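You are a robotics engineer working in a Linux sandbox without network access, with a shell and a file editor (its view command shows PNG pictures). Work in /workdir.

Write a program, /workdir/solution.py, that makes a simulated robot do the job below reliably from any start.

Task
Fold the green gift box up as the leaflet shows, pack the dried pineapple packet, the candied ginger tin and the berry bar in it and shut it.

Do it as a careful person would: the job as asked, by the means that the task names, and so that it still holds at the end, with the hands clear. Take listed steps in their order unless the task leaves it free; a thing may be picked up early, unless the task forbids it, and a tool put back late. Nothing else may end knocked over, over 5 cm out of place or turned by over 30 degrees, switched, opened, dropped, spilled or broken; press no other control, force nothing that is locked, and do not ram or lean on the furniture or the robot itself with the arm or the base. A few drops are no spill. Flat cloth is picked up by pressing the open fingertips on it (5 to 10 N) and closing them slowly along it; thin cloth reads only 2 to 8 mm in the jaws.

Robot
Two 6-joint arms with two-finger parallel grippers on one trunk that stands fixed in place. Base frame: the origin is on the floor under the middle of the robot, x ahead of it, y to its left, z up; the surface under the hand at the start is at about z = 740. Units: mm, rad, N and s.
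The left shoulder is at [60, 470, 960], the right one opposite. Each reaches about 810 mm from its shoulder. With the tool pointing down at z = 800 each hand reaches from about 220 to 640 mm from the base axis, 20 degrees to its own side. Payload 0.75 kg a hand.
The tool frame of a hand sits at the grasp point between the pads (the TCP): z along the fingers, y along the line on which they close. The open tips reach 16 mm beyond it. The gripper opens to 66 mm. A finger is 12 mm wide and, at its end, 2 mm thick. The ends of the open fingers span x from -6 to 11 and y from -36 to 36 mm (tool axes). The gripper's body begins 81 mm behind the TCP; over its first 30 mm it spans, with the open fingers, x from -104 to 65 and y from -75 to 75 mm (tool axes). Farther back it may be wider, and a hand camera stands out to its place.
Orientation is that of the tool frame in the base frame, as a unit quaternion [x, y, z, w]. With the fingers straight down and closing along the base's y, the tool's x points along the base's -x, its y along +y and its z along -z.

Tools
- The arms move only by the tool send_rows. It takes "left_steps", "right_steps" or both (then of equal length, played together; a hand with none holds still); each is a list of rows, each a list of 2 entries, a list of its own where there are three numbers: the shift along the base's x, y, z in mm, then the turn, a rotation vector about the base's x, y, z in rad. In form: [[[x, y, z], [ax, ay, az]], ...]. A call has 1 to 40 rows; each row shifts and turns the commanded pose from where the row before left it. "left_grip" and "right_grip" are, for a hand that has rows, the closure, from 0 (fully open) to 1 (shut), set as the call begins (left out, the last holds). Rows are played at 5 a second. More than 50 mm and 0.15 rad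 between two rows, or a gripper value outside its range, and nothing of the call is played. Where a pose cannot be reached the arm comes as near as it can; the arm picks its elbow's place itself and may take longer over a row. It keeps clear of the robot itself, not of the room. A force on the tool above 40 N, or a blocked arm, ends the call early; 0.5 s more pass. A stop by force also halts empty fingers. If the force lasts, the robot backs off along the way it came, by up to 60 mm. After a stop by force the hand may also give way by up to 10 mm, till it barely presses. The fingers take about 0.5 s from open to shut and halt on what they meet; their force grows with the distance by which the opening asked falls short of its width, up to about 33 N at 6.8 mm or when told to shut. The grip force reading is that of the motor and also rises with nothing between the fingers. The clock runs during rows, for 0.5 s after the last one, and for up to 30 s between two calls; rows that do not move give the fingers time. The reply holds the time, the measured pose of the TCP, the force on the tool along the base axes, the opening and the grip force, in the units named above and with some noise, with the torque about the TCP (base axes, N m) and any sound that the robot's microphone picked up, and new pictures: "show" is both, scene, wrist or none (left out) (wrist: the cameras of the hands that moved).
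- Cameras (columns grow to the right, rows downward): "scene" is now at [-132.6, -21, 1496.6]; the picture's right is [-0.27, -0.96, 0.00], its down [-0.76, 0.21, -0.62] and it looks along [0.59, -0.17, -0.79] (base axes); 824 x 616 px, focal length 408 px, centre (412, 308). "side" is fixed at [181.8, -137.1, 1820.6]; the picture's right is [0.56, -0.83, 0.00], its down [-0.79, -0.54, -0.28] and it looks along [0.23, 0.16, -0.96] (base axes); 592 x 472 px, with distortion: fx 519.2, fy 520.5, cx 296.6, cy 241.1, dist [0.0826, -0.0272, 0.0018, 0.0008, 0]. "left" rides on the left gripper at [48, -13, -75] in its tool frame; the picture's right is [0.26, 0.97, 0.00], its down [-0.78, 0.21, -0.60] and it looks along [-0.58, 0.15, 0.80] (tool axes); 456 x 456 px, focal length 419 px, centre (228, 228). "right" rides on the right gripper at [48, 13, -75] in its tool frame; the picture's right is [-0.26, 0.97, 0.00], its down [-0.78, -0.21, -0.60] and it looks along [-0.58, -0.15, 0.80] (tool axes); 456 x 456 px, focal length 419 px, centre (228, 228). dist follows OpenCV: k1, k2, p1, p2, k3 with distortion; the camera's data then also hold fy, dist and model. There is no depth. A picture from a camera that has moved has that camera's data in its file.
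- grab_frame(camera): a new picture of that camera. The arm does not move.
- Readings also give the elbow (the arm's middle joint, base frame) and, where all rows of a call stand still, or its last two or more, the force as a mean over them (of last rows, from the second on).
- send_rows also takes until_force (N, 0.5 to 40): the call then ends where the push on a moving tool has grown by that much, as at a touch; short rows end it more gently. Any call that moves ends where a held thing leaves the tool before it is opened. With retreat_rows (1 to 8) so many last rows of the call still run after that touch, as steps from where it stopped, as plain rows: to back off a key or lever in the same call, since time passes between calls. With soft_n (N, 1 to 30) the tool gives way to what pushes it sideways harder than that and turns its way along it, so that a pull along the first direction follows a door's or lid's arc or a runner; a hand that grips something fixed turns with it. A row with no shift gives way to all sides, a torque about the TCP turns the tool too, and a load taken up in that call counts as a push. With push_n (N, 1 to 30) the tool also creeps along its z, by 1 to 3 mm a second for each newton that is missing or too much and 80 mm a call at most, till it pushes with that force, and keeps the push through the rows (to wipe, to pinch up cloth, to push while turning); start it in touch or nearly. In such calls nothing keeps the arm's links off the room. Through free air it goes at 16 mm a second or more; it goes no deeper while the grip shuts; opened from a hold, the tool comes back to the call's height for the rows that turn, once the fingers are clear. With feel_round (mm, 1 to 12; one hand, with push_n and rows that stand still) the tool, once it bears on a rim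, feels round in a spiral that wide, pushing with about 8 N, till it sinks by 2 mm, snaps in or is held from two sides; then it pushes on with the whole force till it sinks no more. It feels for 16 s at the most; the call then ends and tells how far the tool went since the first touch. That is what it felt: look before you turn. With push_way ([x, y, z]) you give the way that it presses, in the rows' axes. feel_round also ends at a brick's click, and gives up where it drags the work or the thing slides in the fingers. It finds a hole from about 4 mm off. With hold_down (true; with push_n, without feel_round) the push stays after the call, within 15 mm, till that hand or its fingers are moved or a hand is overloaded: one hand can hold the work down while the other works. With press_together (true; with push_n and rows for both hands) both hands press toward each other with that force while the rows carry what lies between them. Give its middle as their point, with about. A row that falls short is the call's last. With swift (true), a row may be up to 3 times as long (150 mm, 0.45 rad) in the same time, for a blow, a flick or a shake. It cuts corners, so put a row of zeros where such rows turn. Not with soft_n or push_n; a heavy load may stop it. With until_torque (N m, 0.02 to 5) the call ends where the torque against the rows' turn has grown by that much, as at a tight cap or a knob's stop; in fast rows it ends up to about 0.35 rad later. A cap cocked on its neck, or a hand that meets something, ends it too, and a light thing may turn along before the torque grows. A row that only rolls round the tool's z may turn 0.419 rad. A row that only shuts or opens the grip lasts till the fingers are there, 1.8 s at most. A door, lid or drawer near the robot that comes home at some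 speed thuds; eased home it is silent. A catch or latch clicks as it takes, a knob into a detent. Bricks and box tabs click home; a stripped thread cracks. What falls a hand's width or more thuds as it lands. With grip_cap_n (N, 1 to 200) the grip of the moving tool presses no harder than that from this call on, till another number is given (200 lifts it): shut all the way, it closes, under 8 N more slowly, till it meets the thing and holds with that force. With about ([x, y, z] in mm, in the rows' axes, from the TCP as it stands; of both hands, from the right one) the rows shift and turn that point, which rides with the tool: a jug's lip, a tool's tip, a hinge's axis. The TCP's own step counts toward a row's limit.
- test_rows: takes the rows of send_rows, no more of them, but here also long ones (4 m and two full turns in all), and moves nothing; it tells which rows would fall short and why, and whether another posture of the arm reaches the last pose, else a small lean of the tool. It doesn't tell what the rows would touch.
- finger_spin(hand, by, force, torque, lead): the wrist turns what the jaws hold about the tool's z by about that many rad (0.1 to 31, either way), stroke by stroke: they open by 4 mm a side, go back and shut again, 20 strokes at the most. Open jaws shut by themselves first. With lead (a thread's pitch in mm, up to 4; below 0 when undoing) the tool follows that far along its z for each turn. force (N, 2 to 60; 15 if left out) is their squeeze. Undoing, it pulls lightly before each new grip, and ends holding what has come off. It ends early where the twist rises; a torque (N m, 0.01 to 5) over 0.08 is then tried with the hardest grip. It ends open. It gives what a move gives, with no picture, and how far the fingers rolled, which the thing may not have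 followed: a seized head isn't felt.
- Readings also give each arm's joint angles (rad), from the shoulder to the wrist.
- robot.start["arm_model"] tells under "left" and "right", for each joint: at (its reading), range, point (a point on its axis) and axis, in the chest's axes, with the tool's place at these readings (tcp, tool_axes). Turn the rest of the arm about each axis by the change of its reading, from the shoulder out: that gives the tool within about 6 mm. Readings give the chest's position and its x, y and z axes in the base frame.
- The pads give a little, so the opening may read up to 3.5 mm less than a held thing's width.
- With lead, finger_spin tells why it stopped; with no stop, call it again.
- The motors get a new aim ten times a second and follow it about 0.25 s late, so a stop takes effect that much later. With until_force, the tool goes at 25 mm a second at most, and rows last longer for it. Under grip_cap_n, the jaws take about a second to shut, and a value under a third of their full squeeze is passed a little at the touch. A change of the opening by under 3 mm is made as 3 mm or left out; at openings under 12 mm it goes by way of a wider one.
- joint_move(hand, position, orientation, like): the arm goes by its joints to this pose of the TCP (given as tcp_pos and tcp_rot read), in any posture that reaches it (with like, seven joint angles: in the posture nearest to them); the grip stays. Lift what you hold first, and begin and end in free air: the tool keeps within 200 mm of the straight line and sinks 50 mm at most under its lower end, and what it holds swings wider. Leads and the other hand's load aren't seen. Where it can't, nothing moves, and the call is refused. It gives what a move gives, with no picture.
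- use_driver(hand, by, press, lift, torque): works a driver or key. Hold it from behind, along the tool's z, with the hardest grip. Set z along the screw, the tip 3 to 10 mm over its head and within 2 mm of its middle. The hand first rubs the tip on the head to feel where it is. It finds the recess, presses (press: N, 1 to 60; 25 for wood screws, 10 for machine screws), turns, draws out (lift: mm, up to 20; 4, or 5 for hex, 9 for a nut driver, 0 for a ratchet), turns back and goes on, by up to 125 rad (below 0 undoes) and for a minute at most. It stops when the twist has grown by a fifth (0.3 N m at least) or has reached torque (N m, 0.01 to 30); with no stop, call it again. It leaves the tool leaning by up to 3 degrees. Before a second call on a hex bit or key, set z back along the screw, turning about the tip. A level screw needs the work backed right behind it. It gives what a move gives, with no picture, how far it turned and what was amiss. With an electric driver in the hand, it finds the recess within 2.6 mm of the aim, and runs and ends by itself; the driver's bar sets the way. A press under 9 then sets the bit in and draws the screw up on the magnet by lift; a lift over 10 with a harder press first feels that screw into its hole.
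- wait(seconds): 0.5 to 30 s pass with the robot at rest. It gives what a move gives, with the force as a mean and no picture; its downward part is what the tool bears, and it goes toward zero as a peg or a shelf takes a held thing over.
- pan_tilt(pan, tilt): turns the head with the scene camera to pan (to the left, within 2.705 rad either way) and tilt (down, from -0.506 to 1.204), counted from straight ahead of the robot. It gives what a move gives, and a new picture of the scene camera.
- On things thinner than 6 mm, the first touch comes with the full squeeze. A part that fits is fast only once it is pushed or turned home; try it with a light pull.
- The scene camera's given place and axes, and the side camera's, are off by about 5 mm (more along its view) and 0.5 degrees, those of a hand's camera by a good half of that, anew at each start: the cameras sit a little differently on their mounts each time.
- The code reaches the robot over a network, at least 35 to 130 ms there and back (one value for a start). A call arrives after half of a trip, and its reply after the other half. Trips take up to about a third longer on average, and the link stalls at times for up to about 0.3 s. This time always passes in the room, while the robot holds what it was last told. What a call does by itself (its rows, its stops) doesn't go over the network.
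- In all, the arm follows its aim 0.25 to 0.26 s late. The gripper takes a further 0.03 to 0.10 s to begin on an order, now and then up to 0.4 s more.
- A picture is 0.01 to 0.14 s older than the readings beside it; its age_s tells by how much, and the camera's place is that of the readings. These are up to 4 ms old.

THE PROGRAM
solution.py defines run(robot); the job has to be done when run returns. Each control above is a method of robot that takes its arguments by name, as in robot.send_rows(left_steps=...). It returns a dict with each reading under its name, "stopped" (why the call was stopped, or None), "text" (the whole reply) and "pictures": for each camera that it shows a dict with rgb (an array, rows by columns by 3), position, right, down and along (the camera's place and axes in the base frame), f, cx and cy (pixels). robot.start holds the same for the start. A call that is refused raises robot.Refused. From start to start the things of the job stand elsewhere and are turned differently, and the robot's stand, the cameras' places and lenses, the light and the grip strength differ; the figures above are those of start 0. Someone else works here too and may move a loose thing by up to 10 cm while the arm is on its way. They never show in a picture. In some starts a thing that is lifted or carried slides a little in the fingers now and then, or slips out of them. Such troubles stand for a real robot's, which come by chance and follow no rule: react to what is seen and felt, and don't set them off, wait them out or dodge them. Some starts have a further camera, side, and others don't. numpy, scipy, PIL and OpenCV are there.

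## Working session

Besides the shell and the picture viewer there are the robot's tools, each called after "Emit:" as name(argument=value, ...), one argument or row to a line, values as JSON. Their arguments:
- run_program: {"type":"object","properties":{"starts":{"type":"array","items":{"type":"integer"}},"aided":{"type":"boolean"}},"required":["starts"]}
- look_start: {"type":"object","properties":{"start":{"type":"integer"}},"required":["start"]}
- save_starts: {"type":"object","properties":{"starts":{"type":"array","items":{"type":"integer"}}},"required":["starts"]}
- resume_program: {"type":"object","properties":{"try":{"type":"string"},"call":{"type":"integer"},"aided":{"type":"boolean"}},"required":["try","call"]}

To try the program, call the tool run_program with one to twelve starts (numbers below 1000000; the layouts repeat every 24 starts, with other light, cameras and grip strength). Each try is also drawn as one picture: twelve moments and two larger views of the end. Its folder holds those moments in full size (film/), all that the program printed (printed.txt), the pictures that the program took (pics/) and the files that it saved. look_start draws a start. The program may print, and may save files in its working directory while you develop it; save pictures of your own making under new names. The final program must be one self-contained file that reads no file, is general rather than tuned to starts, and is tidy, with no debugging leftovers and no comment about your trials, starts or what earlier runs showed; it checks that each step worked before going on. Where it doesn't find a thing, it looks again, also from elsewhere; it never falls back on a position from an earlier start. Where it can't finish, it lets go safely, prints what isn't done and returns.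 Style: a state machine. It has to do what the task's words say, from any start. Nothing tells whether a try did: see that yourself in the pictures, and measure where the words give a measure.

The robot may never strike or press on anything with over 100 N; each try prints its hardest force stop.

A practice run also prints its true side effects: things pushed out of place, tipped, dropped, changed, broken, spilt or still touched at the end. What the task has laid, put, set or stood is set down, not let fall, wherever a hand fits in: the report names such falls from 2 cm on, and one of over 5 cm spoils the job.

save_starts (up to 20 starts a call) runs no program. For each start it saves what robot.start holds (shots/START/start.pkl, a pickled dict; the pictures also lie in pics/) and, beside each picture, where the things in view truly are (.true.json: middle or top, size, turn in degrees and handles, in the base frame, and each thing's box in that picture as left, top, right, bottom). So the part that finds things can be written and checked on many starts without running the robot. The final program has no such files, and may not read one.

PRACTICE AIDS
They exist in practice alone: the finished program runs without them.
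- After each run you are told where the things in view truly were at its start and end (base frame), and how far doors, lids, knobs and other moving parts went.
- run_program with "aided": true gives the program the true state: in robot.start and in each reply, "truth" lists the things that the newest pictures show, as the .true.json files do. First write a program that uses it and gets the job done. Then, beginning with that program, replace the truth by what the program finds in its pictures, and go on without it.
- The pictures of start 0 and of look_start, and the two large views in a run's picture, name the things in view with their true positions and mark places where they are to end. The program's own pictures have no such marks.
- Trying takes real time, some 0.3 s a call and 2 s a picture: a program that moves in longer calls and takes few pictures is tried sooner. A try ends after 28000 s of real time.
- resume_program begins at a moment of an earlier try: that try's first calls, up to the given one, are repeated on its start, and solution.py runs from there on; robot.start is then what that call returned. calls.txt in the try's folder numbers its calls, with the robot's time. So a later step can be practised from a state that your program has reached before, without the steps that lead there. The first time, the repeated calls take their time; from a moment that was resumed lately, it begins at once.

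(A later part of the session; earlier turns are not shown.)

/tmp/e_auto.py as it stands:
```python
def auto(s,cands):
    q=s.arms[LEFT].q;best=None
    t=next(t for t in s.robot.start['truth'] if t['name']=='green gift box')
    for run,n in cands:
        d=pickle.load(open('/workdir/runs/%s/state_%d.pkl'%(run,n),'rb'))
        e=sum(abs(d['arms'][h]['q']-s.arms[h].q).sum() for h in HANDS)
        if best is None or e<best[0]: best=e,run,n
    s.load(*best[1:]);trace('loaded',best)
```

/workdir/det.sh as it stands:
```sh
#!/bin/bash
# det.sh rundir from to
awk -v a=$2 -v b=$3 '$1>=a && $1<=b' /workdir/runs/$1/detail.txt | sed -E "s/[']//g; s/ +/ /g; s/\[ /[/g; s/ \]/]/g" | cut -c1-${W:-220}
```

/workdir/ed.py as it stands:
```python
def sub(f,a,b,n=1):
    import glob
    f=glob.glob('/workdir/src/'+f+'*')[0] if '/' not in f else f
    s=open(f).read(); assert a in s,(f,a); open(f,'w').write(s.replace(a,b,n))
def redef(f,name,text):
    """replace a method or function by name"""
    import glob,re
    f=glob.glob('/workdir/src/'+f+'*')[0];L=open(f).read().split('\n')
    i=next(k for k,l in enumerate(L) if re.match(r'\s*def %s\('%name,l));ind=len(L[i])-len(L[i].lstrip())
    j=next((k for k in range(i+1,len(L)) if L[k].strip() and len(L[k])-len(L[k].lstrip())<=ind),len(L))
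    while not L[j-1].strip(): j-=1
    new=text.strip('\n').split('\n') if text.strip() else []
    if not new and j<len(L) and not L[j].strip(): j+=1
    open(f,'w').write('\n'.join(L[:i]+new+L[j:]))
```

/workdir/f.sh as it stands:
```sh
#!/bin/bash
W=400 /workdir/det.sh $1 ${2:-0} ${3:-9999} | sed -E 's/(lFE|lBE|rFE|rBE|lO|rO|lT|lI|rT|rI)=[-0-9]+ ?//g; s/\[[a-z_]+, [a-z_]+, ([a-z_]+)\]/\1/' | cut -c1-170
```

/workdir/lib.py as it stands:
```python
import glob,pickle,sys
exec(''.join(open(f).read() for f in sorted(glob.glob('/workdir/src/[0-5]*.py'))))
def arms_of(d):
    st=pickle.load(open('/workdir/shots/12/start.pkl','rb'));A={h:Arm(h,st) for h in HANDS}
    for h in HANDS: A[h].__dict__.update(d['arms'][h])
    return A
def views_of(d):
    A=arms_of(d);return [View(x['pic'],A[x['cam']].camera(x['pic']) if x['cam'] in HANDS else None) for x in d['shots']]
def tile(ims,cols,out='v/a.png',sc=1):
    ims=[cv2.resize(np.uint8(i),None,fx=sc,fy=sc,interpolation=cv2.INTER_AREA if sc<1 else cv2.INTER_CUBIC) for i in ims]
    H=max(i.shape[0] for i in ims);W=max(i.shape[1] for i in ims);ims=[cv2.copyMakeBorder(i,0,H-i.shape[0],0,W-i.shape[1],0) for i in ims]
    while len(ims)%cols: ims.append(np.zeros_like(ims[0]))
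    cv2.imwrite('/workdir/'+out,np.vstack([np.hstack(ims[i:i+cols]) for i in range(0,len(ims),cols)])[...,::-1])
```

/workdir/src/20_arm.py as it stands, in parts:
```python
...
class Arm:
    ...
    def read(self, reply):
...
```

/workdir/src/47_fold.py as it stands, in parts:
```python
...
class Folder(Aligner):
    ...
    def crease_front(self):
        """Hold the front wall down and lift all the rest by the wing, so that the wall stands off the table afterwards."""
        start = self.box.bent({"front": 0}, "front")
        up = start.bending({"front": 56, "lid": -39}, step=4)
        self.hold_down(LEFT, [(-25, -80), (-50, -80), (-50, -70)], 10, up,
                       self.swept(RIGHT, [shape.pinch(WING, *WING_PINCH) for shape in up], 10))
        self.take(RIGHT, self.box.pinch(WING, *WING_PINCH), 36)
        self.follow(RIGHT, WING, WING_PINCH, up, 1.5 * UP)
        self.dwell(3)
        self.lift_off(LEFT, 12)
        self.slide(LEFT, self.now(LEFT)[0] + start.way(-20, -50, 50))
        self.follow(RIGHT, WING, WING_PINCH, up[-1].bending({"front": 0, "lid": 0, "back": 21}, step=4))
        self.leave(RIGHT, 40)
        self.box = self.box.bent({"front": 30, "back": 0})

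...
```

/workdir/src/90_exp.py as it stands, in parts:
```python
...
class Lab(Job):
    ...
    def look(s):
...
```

```bash
cd /workdir; ./f.sh 087_start0 728 | head -22; cut -c1-170 runs/087*/out.txt | tail -5; grep -n "crease_front" -B3 -A3 runs/084_start18/out.txt | cut -c1-200 | grep -v agreement | head -50
```

```text
728 settle l [-0. 85.2 175.2] is [-0.8 85.6 176.] gap 37.9 F [-4. -3. -1.] ~370,45,741/-91/0 F=90 B=89 Lid=-17 Tk=71 lW=85 rW=87 
729 shut_lid l [-0. -16.9 100.6] is [1.7 -22.8 102.9] gap 37.9 F [5. 3. -0.] ~370,45,741/-91/0 F=90 B=90 Lid=47 Tk=85 lW=87 rW=88 
730 track l [-0. -14.3 94.8] is [1.9 -19.1 97.] gap 38.1 F [-2. -3. 2.] ~370,45,741/-91/0 F=90 B=90 Lid=49 Tk=98 lW=87 rW=88 
731 track l [-1.3 -7.7 87.9] is [0.7 -16.4 89.5] gap 38.2 F [-1. -4. 2.] ~370,45,741/-91/0 F=90 B=89 Lid=54 Tk=108 lW=88 rW=88 
732 track l [-1.8 -5.8 84.4] is [-0.7 -11.4 86.1] gap 38.2 F [5. 1. -0.] ~370,45,741/-91/0 F=90 B=89 Lid=53 Tk=122 lW=88 rW=88 
733 track l [-1.3 -9.2 79.7] is [-1.6 -13. 80.8] gap 38.2 F [4. 2. 0.] ~370,45,741/-91/0 F=90 B=89 Lid=56 Tk=123 lW=88 rW=89 
734 track l [-0.2 -13.1 74.] is [-1.8 -15. 74.6] gap 38.2 F [3. 1. -0.] ~370,45,741/-91/0 F=90 B=89 Lid=62 Tk=123 lW=88 rW=89 
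735 track l [1.1 -17.2 68.4] is [-1.3 -17.5 68.4] gap 38.4 F [4. 1. 0.] ~370,45,741/-91/0 F=90 B=89 Lid=67 Tk=123 lW=88 rW=89 
736 track l [2. -21.3 63.9] is [-1.1 -21. 64.1] gap 38.4 F [2. 2. -0.] ~370,45,741/-91/0 F=90 B=90 Lid=69 Tk=121 lW=88 rW=89 
737 track l [2.8 -23. 64.1] is [-0.5 -25.5 61.7] gap 38.6 F [-4. -1. 2.] ~370,45,741/-91/0 F=90 B=92 Lid=72 Tk=114 lW=88 rW=89 
738 track l [3.1 -24. 66.8] is [0.2 -27. 65.3] gap 38.5 F [-5. -2. 2.] ~370,45,741/-91/0 F=90 B=92 Lid=71 Tk=109 lW=88 rW=89 
739 track l [3. -29.9 67.6] is [0.6 -34.2 66.9] gap 38.1 F [-3. -2. 2.] ~370,45,741/-91/0 F=90 Lid=73 Tk=102 lW=88 rW=89 
740 track l [2.5 -35.4 67.7] is [0.4 -39.4 66.4] gap 37.9 F [-4. -2. 2.] ~370,45,741/-91/0 F=90 Lid=76 Tk=101 lW=88 rW=89 
741 track l [2.3 -36.3 63.] is [0. -41.1 60.7] gap 37.9 F [-3. -2. 1.] ~370,45,741/-91/0 F=90 Lid=80 Tk=98 lW=88 rW=89 
742 shut_lid l [-0. -41.2 50.7] is [-2.8 -45.1 48.1] gap 37.9 F [-2. -2. 4.] ~370,45,741/-91/0 F=89 Lid=91 Tk=88 lW=89 rW=89 
743 lift_off l [-0. -41.2 100.7] is [-2.3 -43. 101.] gap 37.9 F [0. 0. -3.] ~370,45,741/-91/0 F=89 B=91 Lid=91 Tk=88 lW=89 rW=89 
744 leave r [83.4 5. 49.6] is [83.6 2.7 49.1] gap 5.9 F [1. 0. -1.] ~370,46,741/-91/0 F=89 B=91 Lid=91 Tk=88 lW=89 rW=89 
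745 grip r [83.4 5. 49.6] is [83.2 3.4 50.5] gap 13.9 F [0. -1. -2.] ~370,46,741/-91/0 F=89 B=91 Lid=91 Tk=88 lW=89 rW=89 
746 slide r [104.6 5. 70.8] is [104.3 0.9 67.4] gap 13.9 F [-2. 2. -3.] ~370,46,741/-91/0 F=89 Lid=91 Tk=88 lW=89 rW=89 
747 travel l [-213.7 -66.9 258.2] is [-216.3 -69.1 259.1] gap 37.9 F [2. 4. 1.] ~370,46,741/-91/0 F=89 B=91 Lid=91 Tk=88 lW=89 rW=89 
748 travel r [345.4 -49.1 257.7] is [346.3 -47.6 257.4] gap 13.9 F [-1. 3. 0.] ~370,46,741/-91/0 lW=89 
749 travel l [-213.7 -66.9 258.2] is [-216.9 -69.6 258.7] gap 65.9 F [1. 1. 2.] ~370,46,741/-91/0 lW=89 
STEP shut_lid call 720
  agreement [1.   0.97 0.94]
LOOK [374.  51.] -92 F=88 B=91 Lid=92 Tk=91 lFE=90 lBE=90 lW=84 lO=89 lT=90 lI=90 rFE=90 rBE=90 rW=94 rO=88 rT=90 rI=90 ERR 0.8 0.4 -0.1 lW=-5 rW=5 pin:[  7.   2. 755.  8
holder [474. 280.   0.] true [[465.0, 275.0, 775.0]]
END calls 753 real 30 cpu 4
57-STEP raise_wing call 190
59-LOOK [390. -82.] -91 Tk=6 rW=68 ERR -0.3 0.1 0.3 Tk=5
60:STEP crease_front call 205
61-  take right 0.7
63-LOOK [387. -79.] -92 Tk=5 rW=69 
64:STEP crease_front call 228
65-  take right 0.7
67-LOOK [385. -77.] -92 Tk=5 rW=69 
68:STEP crease_front call 253
69-  take right 0.7
71-LOOK [382. -74.] -92 Tk=5 rW=70 
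72:STEP crease_front call 276
73-  take right 0.7
75-LOOK [379. -72.] -93 rW=71 
76:STEP crease_front call 299
77-  take right 0.7
79-LOOK [373. -70.] -94 Tk=4 rW=71 
--
82-drag right [-2.33 -4.86 -0.73] [-6.9 -0.8 12.6]
84-LOOK [393. -86.] -91 Tk=5 rW=72 
85:STEP crease_front call 338
86-  take right 0.7
88-LOOK [392. -85.] -92 F=26 Tk=6 rW=72 ERR -0.1 -0.3 -0.4 Tk=5
```

```bash
cd /workdir; ./f.sh 084_start18 206 224; ./f.sh 084_start18 339 358; grep -n "STEP crease_front" runs/0[78]*/out.txt | cut -d: -f1 | uniq -c
```

```text
206 travel l [-25. -80. 23.8] is [-25.3 -80.1 23.7] gap 0.0 F [-6. -2. 1.] ~387,-82,741/-92/0 
208 press_on l [-25. -80. 1.8] is [-26.1 -80.9 0.2] gap 0.0 F [3. 2. 12.] ~386,-82,741/-92/0 
209 travel r [95.3 138.8 46.9] is [97.5 137.6 47.5] gap 24.1 F [1. -3. 1.] ~386,-82,741/-92/0 rW=71
211 slide r [81.9 138.2 13.5] is [85.7 138.1 14.9] gap 24.1 F [2. -2. 2.] ~386,-82,741/-92/0 rW=71
212 settle r [81.9 138.2 13.5] is [81.8 138. 13.4] gap 24.1 F [1. -2. 1.] ~386,-82,741/-92/0 rW=71
213 grip r [81.9 138.2 13.5] is [81.7 138.4 13.1] gap 0.7 F [2. -3. 4.] ~386,-82,741/-92/0 rW=68
214 follow r [81.9 65.6 150.2] is [79.9 64.7 150.3] gap 0.7 F [-3. 4. -2.] ~345,-81,797/-90/49 F=-6 B=-9 Lid=-21 rW=69
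216 lift_off l [-25. -56.2 32.4] is [-21.6 -58.3 36.3] gap 0.0 F [2. -1. -2.] ~345,-83,796/-94/43 B=-6 Lid=-18 rW=62
217 slide l [-45. -42.7 101.9] is [-44.7 -42.3 100.8] gap 0.0 F [7. 1. -1.] ~338,-84,803/-96/32 B=-2 Lid=-10 rW=55
218 follow r [81.9 85.3 -122.3] is [80.7 85. -121.1] gap 0.7 F [0. 0. 2.] ~383,-79,747/-92/4 B=7 Lid=11 rW=68
219 leave r [81.9 127.4 44.6] is [80.8 126.2 44.9] gap 0.7 F [-0. 1. 2.] ~383,-79,746/-92/4 B=7 Lid=11 rW=68
220 grip r [81.9 127.4 44.6] is [80.5 125.9 44.5] gap 22.0 F [1. 0. 0.] ~384,-79,741/-92/0 rW=68
221 slide r [96.8 114.1 79.3] is [95.6 113.9 79.4] gap 22.0 F [-2. 3. -2.] ~384,-79,741/-92/0 rW=68
222 travel l [-350. -82.9 263.4] is [-350.2 -80.9 262.2] gap 0.0 F [2. 4. 0.] ~384,-79,741/-92/0 rW=68
223 travel r [214.2 -74.3 259.7] is [217.4 -73.9 259.5] gap 22.0 F [-1. 2. 0.] ~384,-79,741/-92/0 
224 travel l [-350. -82.9 263.4] is [-350.8 -81.8 261.8] gap 65.9 F [1. 2. -0.] ~384,-79,741/-92/0 
339 travel l [-25. -80. 23.8] is [-25.1 -78.8 23.9] gap 0.0 F [-7. -2. 0.] ~390,-86,741/-92/0 
341 press_on l [-25. -80. 1.8] is [-26.1 -79.7 -0.] gap 0.0 F [-1. 1. 13.] ~390,-86,741/-92/0 
342 travel r [92.5 138.7 48.] is [94.2 137.5 50.1] gap 24.1 F [1. -4. 1.] ~390,-86,741/-92/0 rW=71
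344 slide r [81.1 138.2 13.8] is [83.7 137.8 15.5] gap 24.1 F [1. -3. 1.] ~390,-86,741/-92/0 rW=71
345 settle r [81.1 138.2 13.8] is [81.9 138.3 13.7] gap 24.1 F [1. -5. 1.] ~390,-86,741/-92/0 rW=71
346 grip r [81.1 138.2 13.8] is [81.3 138.3 13.6] gap 0.7 F [3. -4. 3.] ~390,-86,741/-92/0 rW=71
347 follow r [81.1 65.6 150.4] is [81.6 68.2 152.] gap 0.7 F [-2. 4. -2.] ~367,-85,786/-92/56 F=51 B=-3 Lid=-35 rW=71
349 lift_off l [-25. -56.2 32.4] is [-23.5 -55.4 32.9] gap 0.0 F [3. 1. -2.] ~352,-88,794/-94/43 F=27 B=-3 Lid=-22 rW=64
350 slide l [-45. -42.7 101.9] is [-46.1 -42.5 100.5] gap 0.0 F [6. 1. -2.] ~349,-88,796/-95/40 F=26 B=-2 Lid=-19 rW=63
351 follow r [81.1 85.5 -122.] is [81.7 87.1 -120.8] gap 0.7 F [-0. 0. 2.] ~388,-84,747/-92/6 F=26 B=4 Lid=12 rW=71
352 leave r [81.1 127.3 44.9] is [81.7 127.1 46.6] gap 0.7 F [-1. 0. 1.] ~388,-84,746/-92/6 F=26 B=4 Lid=12 rW=71
353 grip r [81.1 127.3 44.9] is [81.8 126.6 45.5] gap 22.0 F [-0. -0. 2.] ~389,-84,741/-92/0 F=26 rW=71
354 slide r [93.8 113.7 80.3] is [92.2 112.5 79.9] gap 22.0 F [-1. 4. -2.] ~389,-84,741/-92/0 F=26 rW=71
355 travel l [-353.8 -86.1 263.4] is [-355.4 -84.4 262.6] gap 0.0 F [1. 2. 0.] ~389,-84,741/-92/0 F=26 rW=71
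356 travel r [210.4 -77.6 259.7] is [212.1 -78.9 260.5] gap 22.0 F [-1. 3. 0.] ~389,-84,741/-92/0 F=26
357 travel l [-353.8 -86.1 263.4] is [-355.1 -85.5 262.7] gap 65.9 F [1. 2. 0.] ~389,-84,741/-92/0 F=26
358 travel r [210.4 -77.6 259.7] is [213. -80.4 260.] gap 65.5 F [-0. 0. 0.] ~389,-84,741/-92/0 F=26
      1 runs/073_start0/out.txt
      1 runs/073_start12/out.txt
      1 runs/073_start7/out.txt
      1 runs/076_start12/out.txt
      1 runs/076_start2/out.txt
      2 runs/076_start9/out.txt
      1 runs/078_start22/out.txt
      1 runs/078_start5/out.txt
      1 runs/078_start9/out.txt
      1 runs/079_start0/out.txt
      1 runs/079_start18/out.txt
      1 runs/079_start3/out.txt
      1 runs/079_start9/out.txt
      1 runs/084_start0/out.txt
      6 runs/084_start18/out.txt
      1 runs/084_start3/out.txt
      1 runs/084_start9/out.txt
```

```bash
cd /workdir; python3 - <<'E'
exec(open('/workdir/ed.py').read())
sub('47','[(-25, -80), (-50, -80), (-50, -70)], 10, up','[(-25, -66), (-50, -66), (-50, -74)], 15, up')
E
cat /tmp/e_auto.py - <<'E' | ./mk.sh
def exp(s):
    auto(s,[('084_start18',205)])
    s.crease_front();s.look()
E
cat src/46_align.py src/44_goods.py
```

```text
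# ---------------------------------------------------------------- bringing the blank to the work place

MIDDLE = vec(0, 50)  # of the flat blank, in the box's frame
BLANK_POINTS = Box((0, 0, 0)).surface()[:, :2]
FACING = -90 * DEG   # the yaw at which the box's front faces the robot


def with_middle(x, y, yaw):
    """The place at which the blank has its middle at (x, y)."""
    return np.r_[vec(x, y) - rz(yaw)[:2, :2] @ MIDDLE, yaw]


def between(a, b):
    """Places from one to another, each given as the blank's middle and its yaw."""
    count = 2 + int(max(np.linalg.norm((b - a)[:2]) / 9, abs(b - a)[2] / 0.06))
    return [with_middle(*(a + (b - a) * t)) for t in np.linspace(0, 1, count)]


class Aligner(Packer):
    """Clears the work place and drags the flat blank there."""

    def stage(self, name):
        """Where the box is to stand for a stage of the work, so that both arms reach it."""
        shift = np.mean([arm.error[6:8] for arm in self.arms.values()], axis=0)
        if name == "flat":
            return np.r_[max(390 + shift[0], self.bench.near_edge + 92), -85 + shift[1], FACING]
        if name == "walls":
            for y in range(-20, -46, -5):
                place = np.r_[shift + (378, y), FACING]
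                if self.bench.room(to_table(rectangle(378, -46, 46), place)).min() > 25:
                    break
            return place
        return np.r_[shift + (388, 4), -150 * DEG] if name == "fill" else np.r_[shift + (368, 38), FACING]

    def route(self):
        """Legs, each a list of places, on which the blank meets the fewest things on its way to the work place."""
        goal = self.stage("flat")
        start = np.r_[to_table(MIDDLE, self.box.place), self.box.place[2]]
        end = np.r_[to_table(MIDDLE, goal), start[2] + wrap(goal[2] - start[2])]
        best, needed, crowded = (np.inf, None), self.keep_clear([goal, self.box.place]), bool(self.in_the_way([goal]))
        for x, y in [start[:2], end[:2]] + list(itertools.product(range(385, 480, 15), range(-200, -70, 20))):
            first, second = vec(x, y, start[2]), vec(x, y, end[2])
            for keys in ([start, first, end], [start, first, second, end]) if y > -215 else []:
                legs = [between(a, b) for a, b in zip(keys, keys[1:]) if abs((b - a) / (6, 6, 2 * DEG)).max() > 1]
                legs = legs or [between(start, end)]
                rims = np.array([to_table(RIM[::24], place) for leg in legs for place in leg])
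                room = np.minimum(self.bench.room(rims), rims[..., 0] - 170).min(1)
                cost = 1.5 * np.maximum(20 - room, 0).sum() + 40 * len(legs) + 2 * len(rims)
                for name, place in self.goods.items():
                    cost += 12 * np.clip(22 - outside(SHAPE[name], to_local(rims, place)).min(), 0, 22)
                if crowded:  # spare the table on the left, where goods will be put aside
                    passed = np.unique(rims[rims[..., 1] > -20] // 12, axis=0) * 12 + 6
                    cost += 3 * (needed.query(passed)[0] > 8).sum()
                if cost < best[0]:
                    best = cost, legs
        return best[1]

    def keep_clear(self, places):
        """The table's points that the blank passes over, and those that the half-folded box will need."""
        upright = Box(self.stage("walls"), {"front": 90, "back": 85, "lid": -85})
        low = upright.surface()
        low = [low[low[:, 2] < TABLE + 30, :2], to_table(0.87 * PANEL_POINTS["floor"], self.stage("fill"))]
        return cKDTree(np.vstack(low + [to_table(BLANK_POINTS, place) for place in places[::2] + places[-1:]]))

    def in_the_way(self, places):
        clear = self.keep_clear(places)
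        return [name for name, place in self.goods.items() if clear.query(good_surface(name, place)[:, :2])[0].min() < 7]

    def make_room(self, names, places):
        """Put one of the goods that lie in the way aside."""
        clear = self.keep_clear(places)
        for name in sorted(names, key=lambda name: not self.free_grasps(name, self.goods[name])):
            grasps = self.free_grasps(name, self.see_good(name))
            if not grasps:
                return self.draw_nearer(name)
            found = self.find_parking(name, grasps, clear)
            if found:
                trace("park", name, self.goods[name], found[1])
                self.pick(name, found[0])
                return self.set_down(name, *found)
        raise Failed("there is no room to put the goods aside")

    def drag_blank(self, leg):
        """Drag the blank along as much of a leg as the hands can follow; only both hands can turn it."""
        turning = abs(leg[-1][2] - leg[0][2]) > 1.5 * DEG
        core = BLANK_POINTS[(RIM_TREE.query(BLANK_POINTS)[0] > 16) & (self.box.surface()[:, 2] < TABLE + 4)]
        for count in sorted({min(len(leg), n) for n in (20 if turning else 30, 13, 8, 4)}, reverse=True):
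            places, poses, hands = leg[:count], {}, np.zeros((0, 3))
            tracks = np.array([to_table(core, place) for place in places])
            points = np.vstack([self.things()] + [self.box.moved(place).raised() for place in places[::3]])
            offset = to_local(tracks[count // 2], np.r_[to_table(MIDDLE, places[count // 2]), 0])
            for name in HANDS if turning else [RIGHT]:
                paths = []
                for wish in ((-20, 135), (-50, 100)) if name == LEFT else ((0, -110 * turning), (-50, -70)):
                    distance = np.linalg.norm(offset - wish, axis=1) + 1000 * (tracks[..., 0].min(0) < self.bench.near_edge + 15)
                    paths.append([np.r_[point, TABLE + CARD] for point in tracks[:, np.argmin(distance)]])
                poses[name] = self.pressing_poses(name, paths, points, hands)
                if poses[name] is None:
                    break
                hands = self.swept(name, poses[name], 0)
            else:
                self.drag(poses, 10)
                self.box = self.box.moved(places[-1])
                return self.park(*poses)
        raise Failed("the hands cannot drag the flat box")


# ---------------------------------------------------------------- picking and placing the goods

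GRIP_HEIGHT = {PACKET: 16.0, TIN: 15.0, BAR: 11.0}  # of the finger ends over the bottom of what they hold
GENTLE_GRIP = 5


Grasp = collections.namedtuple("Grasp", "tip axes gap")  # the jaws on one of the goods, in its own frame, and their opening


def grasps_of(name):
    """The grasps for one of the goods, the widest and most upright first."""
    turns = range(0, 360, 15) if name == TIN else (90, 270)
    return [Grasp(UP * GRIP_HEIGHT[name], rz(turn * DEG) @ ry(lean * DEG) @ DOWN, SIZE[name][0] + play)
            for play, leans in ((18, (0, 12, -12, 24, -24, 35, -35)), (9, (0, 15, -15))) for lean in leans for turn in turns]


def on_good(grasp, place, base=TABLE):
    """A grasp's pose in the base frame when the thing lies at the place."""
    return np.r_[place[:2], base] + rz(place[2]) @ grasp.tip, rz(place[2]) @ grasp.axes


def way_in(pose, height):
    """Poses that come down on a grasp from a height: slanted as the fingers are, but no more than the reach allows."""
    tip, R = pose
    return [(tip + unit(UP - R[:, 2]) * h, R) for h in np.linspace(height, 0, 2 + int(height / 14))]


class Packer(Toucher):
    """Moves the goods about with the left hand."""

    def grasp_room(self, pose, gap, points, height=40):
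        """How far the hand stays from the points on its way down to a grasp; negative where it cannot get there."""
        arm, goals = self.arms[LEFT], self.joints(LEFT, way_in(pose, height))
        if goals is None or goals[0][2] < 0.56:
            return -1
        body, fingers = np.min([arm.clearance(q, gap, points) for q in (goals[0], goals[-1])], axis=0)
        return min(body - 6, fingers, arm.headroom(goals[-1]) - 6)

    def free_grasps(self, name, place, margin=4):
        points = self.obstacles(LEFT, without=name)
        points = points[points[:, 2] > TABLE + 4]
        return [grasp for grasp in grasps_of(name) if self.grasp_room(on_good(grasp, place), grasp.gap, points) > margin]

    def pick(self, name, grasp):
        """Take one of the goods off the table and lift it a little."""
        arm, place = self.arms[LEFT], self.goods[name]
        down = way_in(on_good(grasp, place), 40)
        self.unsure.add(name)
        self.reach(LEFT, *down[0], grasp.gap)
        self.settle(LEFT, 1.5)
        score, seen = find_good(self.hand_view(LEFT), name, place, 20)
        if score < 0.4 or np.linalg.norm(seen[:2] - place[:2]) > 6:
            raise Failed(f"the {name} is not where it was")
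        self.stroke(LEFT, unloaded(down))
        self.settle(LEFT, 1.5)
        self.grip(LEFT, 0, rest=8, grip_cap_n=GENTLE_GRIP)
        p, R = arm.pose()
        arm.carried, self.in_hand = (good_surface(name, place) - p) @ R, (name, grasp, self.goods.pop(name))
        self.check_held(name)
        self.stroke(LEFT, unloaded(down[::-1]))
        self.check_held(name)

    def check_held(self, name):
        if abs(self.arms[LEFT].gap - SIZE[name][0] + 1) > 5:
            raise Failed(f"the {name} is not in the jaws")

    def grasp_seen(self, name, grasp):
        """The grasp as the hand's camera shows it: what is carried may have slid in the jaws."""
        turn = self.arms[LEFT].pose()[1] @ grasp.axes.T
        bottom = self.arms[LEFT].tip() - turn @ grasp.tip
        score, seen = find_good(self.hand_view(LEFT), name, bottom, 22, bottom[2])
        slid = np.r_[seen[:2] - bottom[:2], 0] @ turn
        trace("  in hand", name, score, slid @ grasp.axes)
        slid -= (slid @ grasp.axes[:, 1]) * grasp.axes[:, 1]
        return grasp._replace(tip=grasp.tip - slid) if score > 0.4 and np.linalg.norm(slid) > 3 else grasp

    def let_go(self, place, gap):
        """Open the jaws on what they carry, which is then about at the place."""
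        self.goods[self.in_hand[0]] = place
        self.arms[LEFT].carried = self.in_hand = None
        self.grip(LEFT, gap, grip_cap_n=200)

    def set_down(self, name, grasp, place):
        self.check_held(name)
        self.reach(LEFT, *way_in(on_good(grasp, place), 40)[0])
        self.check_held(name)
        down = way_in(on_good(self.grasp_seen(name, grasp), place), 40)
        self.settle(LEFT, 1.5)
        self.stroke(LEFT, unloaded(down) + [(*down[-1], -1.5 * UP)])
        self.let_go(place, grasp.gap - 3)
        self.stroke(LEFT, unloaded(down[::-1]))

    def put_back(self):
        """Return what is being carried to where it lay, or else lower it on the spot. If it is gone, note where."""
        name, grasp, place = self.in_hand
        with contextlib.suppress(Failed):
            self.set_down(name, grasp, place)
        if self.in_hand:
            tip, gap = self.arms[LEFT].tip(), self.arms[LEFT].gap
            with contextlib.suppress(Failed):
                if gap < SIZE[name][0] - 6:
                    self.slide(LEFT, tip + 50 * UP)
                else:
                    self.slide(LEFT, np.r_[tip[:2], TABLE + GRIP_HEIGHT[name]], until_force=6)
            self.let_go(np.r_[tip[:2], place[2]], gap + 8)

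    def table_room(self, name, places):
        """How far one of the goods would lie, at each of the places, from the other things and the table's edge."""
        rims = np.array([to_table(along_polygon(SHAPE[name], 12)[0], place) for place in places])
        room = np.minimum(self.bench.room(rims), rims[..., 0] - self.bench.near_edge + 4)
        for other, place in self.goods.items():
            if other != name:
                room = np.minimum(room, outside(SHAPE[other], to_local(rims, place)))
        return rims, room.min(1)

    def find_parking(self, name, grasps, keep_clear):
        """A grasp and a place for one of the goods, away from the points on the table that have to stay clear."""
        points = self.obstacles(LEFT, without=name)
        places = np.array(list(itertools.product(range(236, 620, 8), range(0, 380, 8), np.arange(0, 360, 30) * DEG)))
        places = places[(self.bench.room(places) > 18) & (keep_clear.query(places[:, :2])[0] > 22)]
        if not len(places):
            return None
        rims, room = self.table_room(name, places)
        room = np.minimum(room + 4, keep_clear.query(rims)[0].min(1) - 4)
        cost = 0.25 * np.maximum(np.linalg.norm(places[:, :2] - SHOULDER[LEFT][:2], axis=1), 540) - np.minimum(room, 26)
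        for tried in self.spots_tried:
            cost += 12 * (np.linalg.norm(places[:, :2] - tried, axis=1) < 35)
        for spare in (10, 4):
            for place in places[[k for k in np.argsort(cost) if room[k] > spare][:1000]]:
                for grasp in grasps[:6] + grasps[-2:]:
                    if self.grasp_room(on_good(grasp, place), grasp.gap, points, 75) > 0.7 * spare:
                        self.spots_tried.append(place[:2])
                        return grasp, place
        return None

    def draw_nearer(self, name):
        """Drag one of the goods with a fingertip to where the jaws can take it."""
        place = self.goods[name]
        card = cKDTree(self.box.surface()[:, :2])
        self.park(*HANDS)
        for overlap, length, heading in itertools.product((0, 1), (35, 60, 90, 125, 160), range(60, 301, 20)):
            places = place + np.outer(np.linspace(0, length, 2 + length // 8), np.r_[rz(heading * DEG)[:2, 0], 0])
            rims, room = self.table_room(name, places)
            room = room if overlap else np.minimum(room, card.query(rims)[0].min(1) - 3)
            if room.min() < min(room[0] - 2, 10) or len(self.free_grasps(name, places[-1], 10)) < 2:
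                continue
            behind = rz(heading * DEG)[:2, 0] * 0.35 * SIZE[name][2]  # so that it does not tip over
            path = [np.r_[place[:2] - behind, TABLE + SIZE[name][2]] for place in places]
            for hand in HANDS:
                poses = self.pressing_poses(hand, [path], self.obstacles(hand, without=name))
                if poses is not None:
                    self.unsure.add(name)
                    self.drag({hand: poses}, 4.5)
                    self.goods[name] = places[-1]
                    return self.park(hand)
        raise Failed(f"the {name} is out of reach")
```

Emit:
resume_program(
  try="084_start18",
  call=205,
  aided=true,
)

```text
start 18: the program ran to its end; ended at 678 s after 24 calls; force stops 0; side effects: none; picture: runs/088_start18/film.png
truly, at the start (base frame, mm): green gift box middle [463.0, -220.0, 741.0], turned 156.0 degrees; dried pineapple packet middle [432.0, -48.0, 753.0], turned 87.0 degrees; green gift box inside top [461.0, -223.0, 742.0], turned 156.0 degrees; candied ginger tin middle [415.0, 159.0, 753.0], turned -85.0 degrees; berry bar middle [603.0, 177.0, 750.0], turned 98.0 degrees; filler cap middle [380.0, 240.0, 749.0], turned -90.0 degrees; green gift box right inner wall middle [312.0, -153.0, 741.0], turned to -0.0 degrees (shut 90.0, open 0.0); green gift box right wall top middle [336.0, -164.0, 741.0], turned to -0.0 degrees (shut 90.0, open 0.0); green gift box right outer wall middle [361.0, -175.0, 741.0], turned to -0.0 degrees (shut 90.0, open 0.0); green gift box right front ear middle [396.0, -109.0, 741.0], turned to -0.0 degrees (shut 90.0, open 0.0); green gift box right back ear middle [336.0, -245.0, 741.0], turned to 0.0 degrees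 (shut 90.0, open 0.0); chard marker middle [465.0, 275.0, 775.0], turned -90.0 degrees; level float middle [375.0, 315.0, 781.0], turned -90.0 degrees; kale marker middle [515.0, 275.0, 775.0], turned -90.0 degrees; green gift box front wall middle [493.0, -150.0, 741.0], turned to 0.0 degrees (shut 90.0, open 0.0); green gift box right lid wing middle [314.0, -321.0, 741.0], turned to 0.0 degrees (shut 90.0, open 0.0)
truly, at the end (base frame, mm): green gift box middle [385.0, -79.0, 741.0], turned -93.0 degrees; dried pineapple packet middle [487.0, 157.0, 753.0], turned 29.0 degrees; green gift box inside top [389.0, -79.0, 742.0], turned -93.0 degrees; candied ginger tin middle [419.0, 356.0, 753.0], turned 99.0 degrees; berry bar middle [603.0, 177.0, 750.0], turned 98.0 degrees; level float middle [375.0, 315.0, 781.0], turned -90.0 degrees; filler cap middle [380.0, 240.0, 749.0], turned -90.0 degrees; chard marker middle [465.0, 275.0, 775.0], turned -90.0 degrees; green gift box right front ear middle [309.0, -181.0, 753.0], turned to 0.2 degrees (shut 90.0, open 0.0); green gift box right inner wall middle [378.0, -243.0, 741.0], turned to 0.0 degrees (shut 90.0, open 0.0); green gift box right wall top middle [379.0, -217.0, 741.0], turned to 0.1 degrees (shut 90.0, open 0.0); green gift box right outer wall middle [380.0, -190.0, 741.0], turned to -0.1 degrees (shut 90.0, open 0.0); kale marker middle [515.0, 275.0, 775.0], turned -90.0 degrees; green gift box right back ear middle [455.0, -187.0, 741.0], turned to 0.1 degrees (shut 90.0, open 0.0); green gift box left inner wall middle [393.0, 86.0, 741.0], turned to 0.2 degrees (shut 90.0, open 0.0); green gift box front wall middle [313.0, -75.0, 753.0], turned to 29.4 degrees (shut 90.0, open 0.0)
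truly, parts that move: green gift box right inner wall turns from 90 (shut) to 0 (open) degrees: -0 at the start, -0 to 0.1 on the way, 0 at the end; green gift box right wall top turns from 90 (shut) to 0 (open) degrees: -0 at the start, -0 to 0.2 on the way, 0.1 at the end; green gift box right outer wall turns from 90 (shut) to 0 (open) degrees: -0 at the start, -0.1 to 0.5 on the way, -0.1 at the end; green gift box right front ear turns from 90 (shut) to 0 (open) degrees: -0 at the start, -0 to 0.3 on the way, 0.2 at the end; green gift box right back ear turns from 90 (shut) to 0 (open) degrees: 0 at the start, -0.1 to 0.4 on the way, 0.1 at the end; green gift box front wall turns from 90 (shut) to 0 (open) degrees: 0 at the start, -0.1 to 56.3 on the way, 29.4 at the end; green gift box right lid wing turns from 90 (shut) to 0 (open) degrees: 0 at the start, 0 to 123 on the way, 67.6 at the end; green gift box lid turns from 90 (shut) to 0 (open) degrees: -0 at the start, -35.5 to 12.1 on the way, 0.7 at the end
```

```bash
cd /workdir; ./f.sh 088_start18 | head -16; cut -c1-170 runs/088*/out.txt | tail -5; cat dry.py dryall.sh
```

```text
206 travel l [-50. -74. 23.8] is [-50.2 -74.1 23.4] gap 0.0 F [-5. -3. 2.] ~387,-82,741/-92/0 
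208 press_on l [-50. -74. 1.8] is [-50.6 -73.9 -0.1] gap 0.0 F [3. 2. 19.] ~387,-82,741/-92/0 
209 travel r [95.3 138.8 46.9] is [97.6 138.9 47.3] gap 24.1 F [0. -2. 1.] ~387,-82,741/-92/0 rW=71
211 slide r [81.9 138.2 13.5] is [85.5 138.3 14.6] gap 24.1 F [2. -3. 1.] ~387,-82,741/-92/0 rW=71
212 settle r [81.9 138.2 13.5] is [82.1 138.3 13.3] gap 24.1 F [1. -3. 1.] ~387,-82,741/-92/0 rW=71
213 grip r [81.9 138.2 13.5] is [82. 138.3 13.5] gap 0.7 F [2. -4. 1.] ~387,-82,741/-92/0 rW=68
214 follow r [81.9 65.6 150.2] is [82. 67.2 149.6] gap 0.7 F [-3. 4. -3.] ~364,-81,784/-92/56 F=56 B=-3 Lid=-35 rW=68
216 lift_off l [-50. -52.8 27.5] is [-49.2 -53.6 27.1] gap 0.0 F [1. 1. -2.] ~349,-85,794/-95/42 F=30 B=-3 Lid=-21 rW=60
217 slide l [-70. -39.3 96.9] is [-70.6 -39.7 95.8] gap 0.0 F [6. 1. -1.] ~347,-85,795/-95/40 F=30 B=-2 Lid=-20 rW=59
218 follow r [81.9 85.3 -122.3] is [81.3 84.7 -122.2] gap 0.7 F [-0. 1. 1.] ~385,-79,746/-93/5 F=30 B=4 Lid=12 rW=68
219 leave r [81.9 127.4 44.6] is [81.4 126.9 43.9] gap 0.7 F [0. 1. 1.] ~385,-79,746/-93/5 F=30 B=4 Lid=12 rW=68
220 grip r [81.9 127.4 44.6] is [82.4 127.4 43.5] gap 22.0 F [-0. -1. 1.] ~385,-79,741/-93/0 F=29 rW=68
221 slide r [96.8 114.1 79.3] is [96.2 113.9 79.2] gap 22.0 F [-3. 3. -3.] ~385,-79,741/-93/0 F=29 rW=68
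222 travel l [-350. -82.9 263.4] is [-350. -81. 262.5] gap 0.0 F [2. 3. 1.] ~385,-79,741/-93/0 F=29 rW=68
223 travel r [214.2 -74.3 259.7] is [217.2 -74. 259.9] gap 22.0 F [-1. 3. 1.] ~385,-79,741/-93/0 F=29
224 travel l [-350. -82.9 263.4] is [-350.6 -82.1 262.] gap 65.9 F [2. 3. 0.] ~385,-79,741/-93/0 F=29
  take right 0.7
  agreement [1.   1.   0.98]
LOOK [389. -79.] -92 F=29 Tk=5 rW=68 
holder [566.   276.     0.03] true [[565.0, 275.0, 775.0]]
END calls 228 real 30 cpu 7
# kinematic dry run over layouts: python3 dry.py [-v] k...
import sys,os,pickle,time
exec(open('/workdir/lib.py').read());exec(open('/workdir/src/90_exp.py').read());os.makedirs('/tmp/dry',exist_ok=True);os.chdir('/tmp/dry')
LAY=pickle.load(open('/workdir/layouts.pkl','rb'))
class Fake:
    start=pickle.load(open('/workdir/shots/12/start.pkl','rb'));Refused=KeyError
    def wait(s,**k): return s.start
class Dry(Lab):
    max_fails=0
    def send(s,commands,gaps=None,*a,**k):
        for h in commands: s.arms[h].q=s.arms[h].goal;s.arms[h].command=commands[h][-1]
        for h,g in (gaps or {}).items(): s.arms[h].gap=g if g else (5.6 if 'hold_wall' in [f.name for f in traceback.extract_stack()] else 1)
        s.robot.n+=1
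    def note(s,r): return r
    def synchronise(s,h): pass
    def see_blank(s): pass
    def see_good(s,n): s.unsure.discard(n);return s.goods[n]
    def see_packed(s):
        for n in list(s.unsure):
            p=s.goods[n];l=np.r_[to_local(p[:2],s.box.place),p[2]-s.box.place[2]]
            if abs(l[:2]).max()<70: s.packed[n]=l;s.goods.pop(n);s.unsure.discard(n)
    def calibrate_arm(s,h): pass
    def check_held(s,n): pass
    def hand_view(s,*a): return None
    def confirm_box(s): pass
    def grasp_seen(s,n,g): return g
    def press_side(s,h): super().press_side(h);s.clicks+=1
    def look(s): s.park(*HANDS);return s.box.angles
    def fold_side(s,h): super().fold_side(h)
    def raise_front(s): super().raise_front();s.box=s.box.bent({'front':88})
find_good=lambda v,n,p,r:(1,p)
def cached(k):
    f='/tmp/dry/lay_%s.pkl'%k
    if not os.path.exists(f): o,V=survey_views(k);pickle.dump((Bench(V,o.box.place,o.goods).__dict__,o.box.place,o.goods),open(f,'wb'))
    return pickle.load(open(f,'rb'))
for k in [int(a) if a.isdigit() and len(a)<3 else a for a in sys.argv[1:] if a[0]!='-']:
    if isinstance(k,str): exec(open('/workdir/off.py').read().split('sys.argv=_a')[1]);c=cached(k);LAY=dict(enumerate(LAY)) if isinstance(LAY,list) else LAY;k=100+int(k.split('start')[1]);LAY[k]=c
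    s=Dry(Fake());_OUT[0]=open('log%d.txt'%k,'w');t0=time.time()
    s.bench=Bench.__new__(Bench);s.bench.__dict__.update(LAY[k][0]);s.box=Box(LAY[k][1]);s.goods=dict(LAY[k][2])
    for h in HANDS: s.arms[h].q=s.arms[h].goal=s.parked(h)
    try: s.run_from(s.align)
    except KeyboardInterrupt: pass
    L=open('log%d.txt'%k).read().split('\n')
    if '-v' in sys.argv: print('\n'.join(L))
    else: print(k,'calls',s.robot.n,'t',round(time.time()-t0),' '.join(l.split()[1][:4] for l in L if l.split()[1:2] and l.split()[1] in('drag_blank','make_room','draw_nearer')),'|',*[l for l in L if 'FAILED' in l],'NEAR',sum('NEAR' in l for l in L),flush=True)
    if '-m' in sys.argv: pickle.dump(dict(box=(s.box.place,s.box.angles),goods=s.goods,packed=s.packed,q={h:a.goal for h,a in s.arms.items()}),open('end%d.pkl'%k,'wb'))
#!/bin/bash
cd /workdir; A=(${@:-$(seq 0 23)}); n=${#A[@]}
OMP_NUM_THREADS=1 python3 dry.py -m ${A[@]:0:n/2} > /tmp/d1.txt 2>&1 &
OMP_NUM_THREADS=1 python3 dry.py -m ${A[@]:n/2} > /tmp/d2.txt 2>&1; wait; cat /tmp/d1.txt /tmp/d2.txt | cut -c1-220
```

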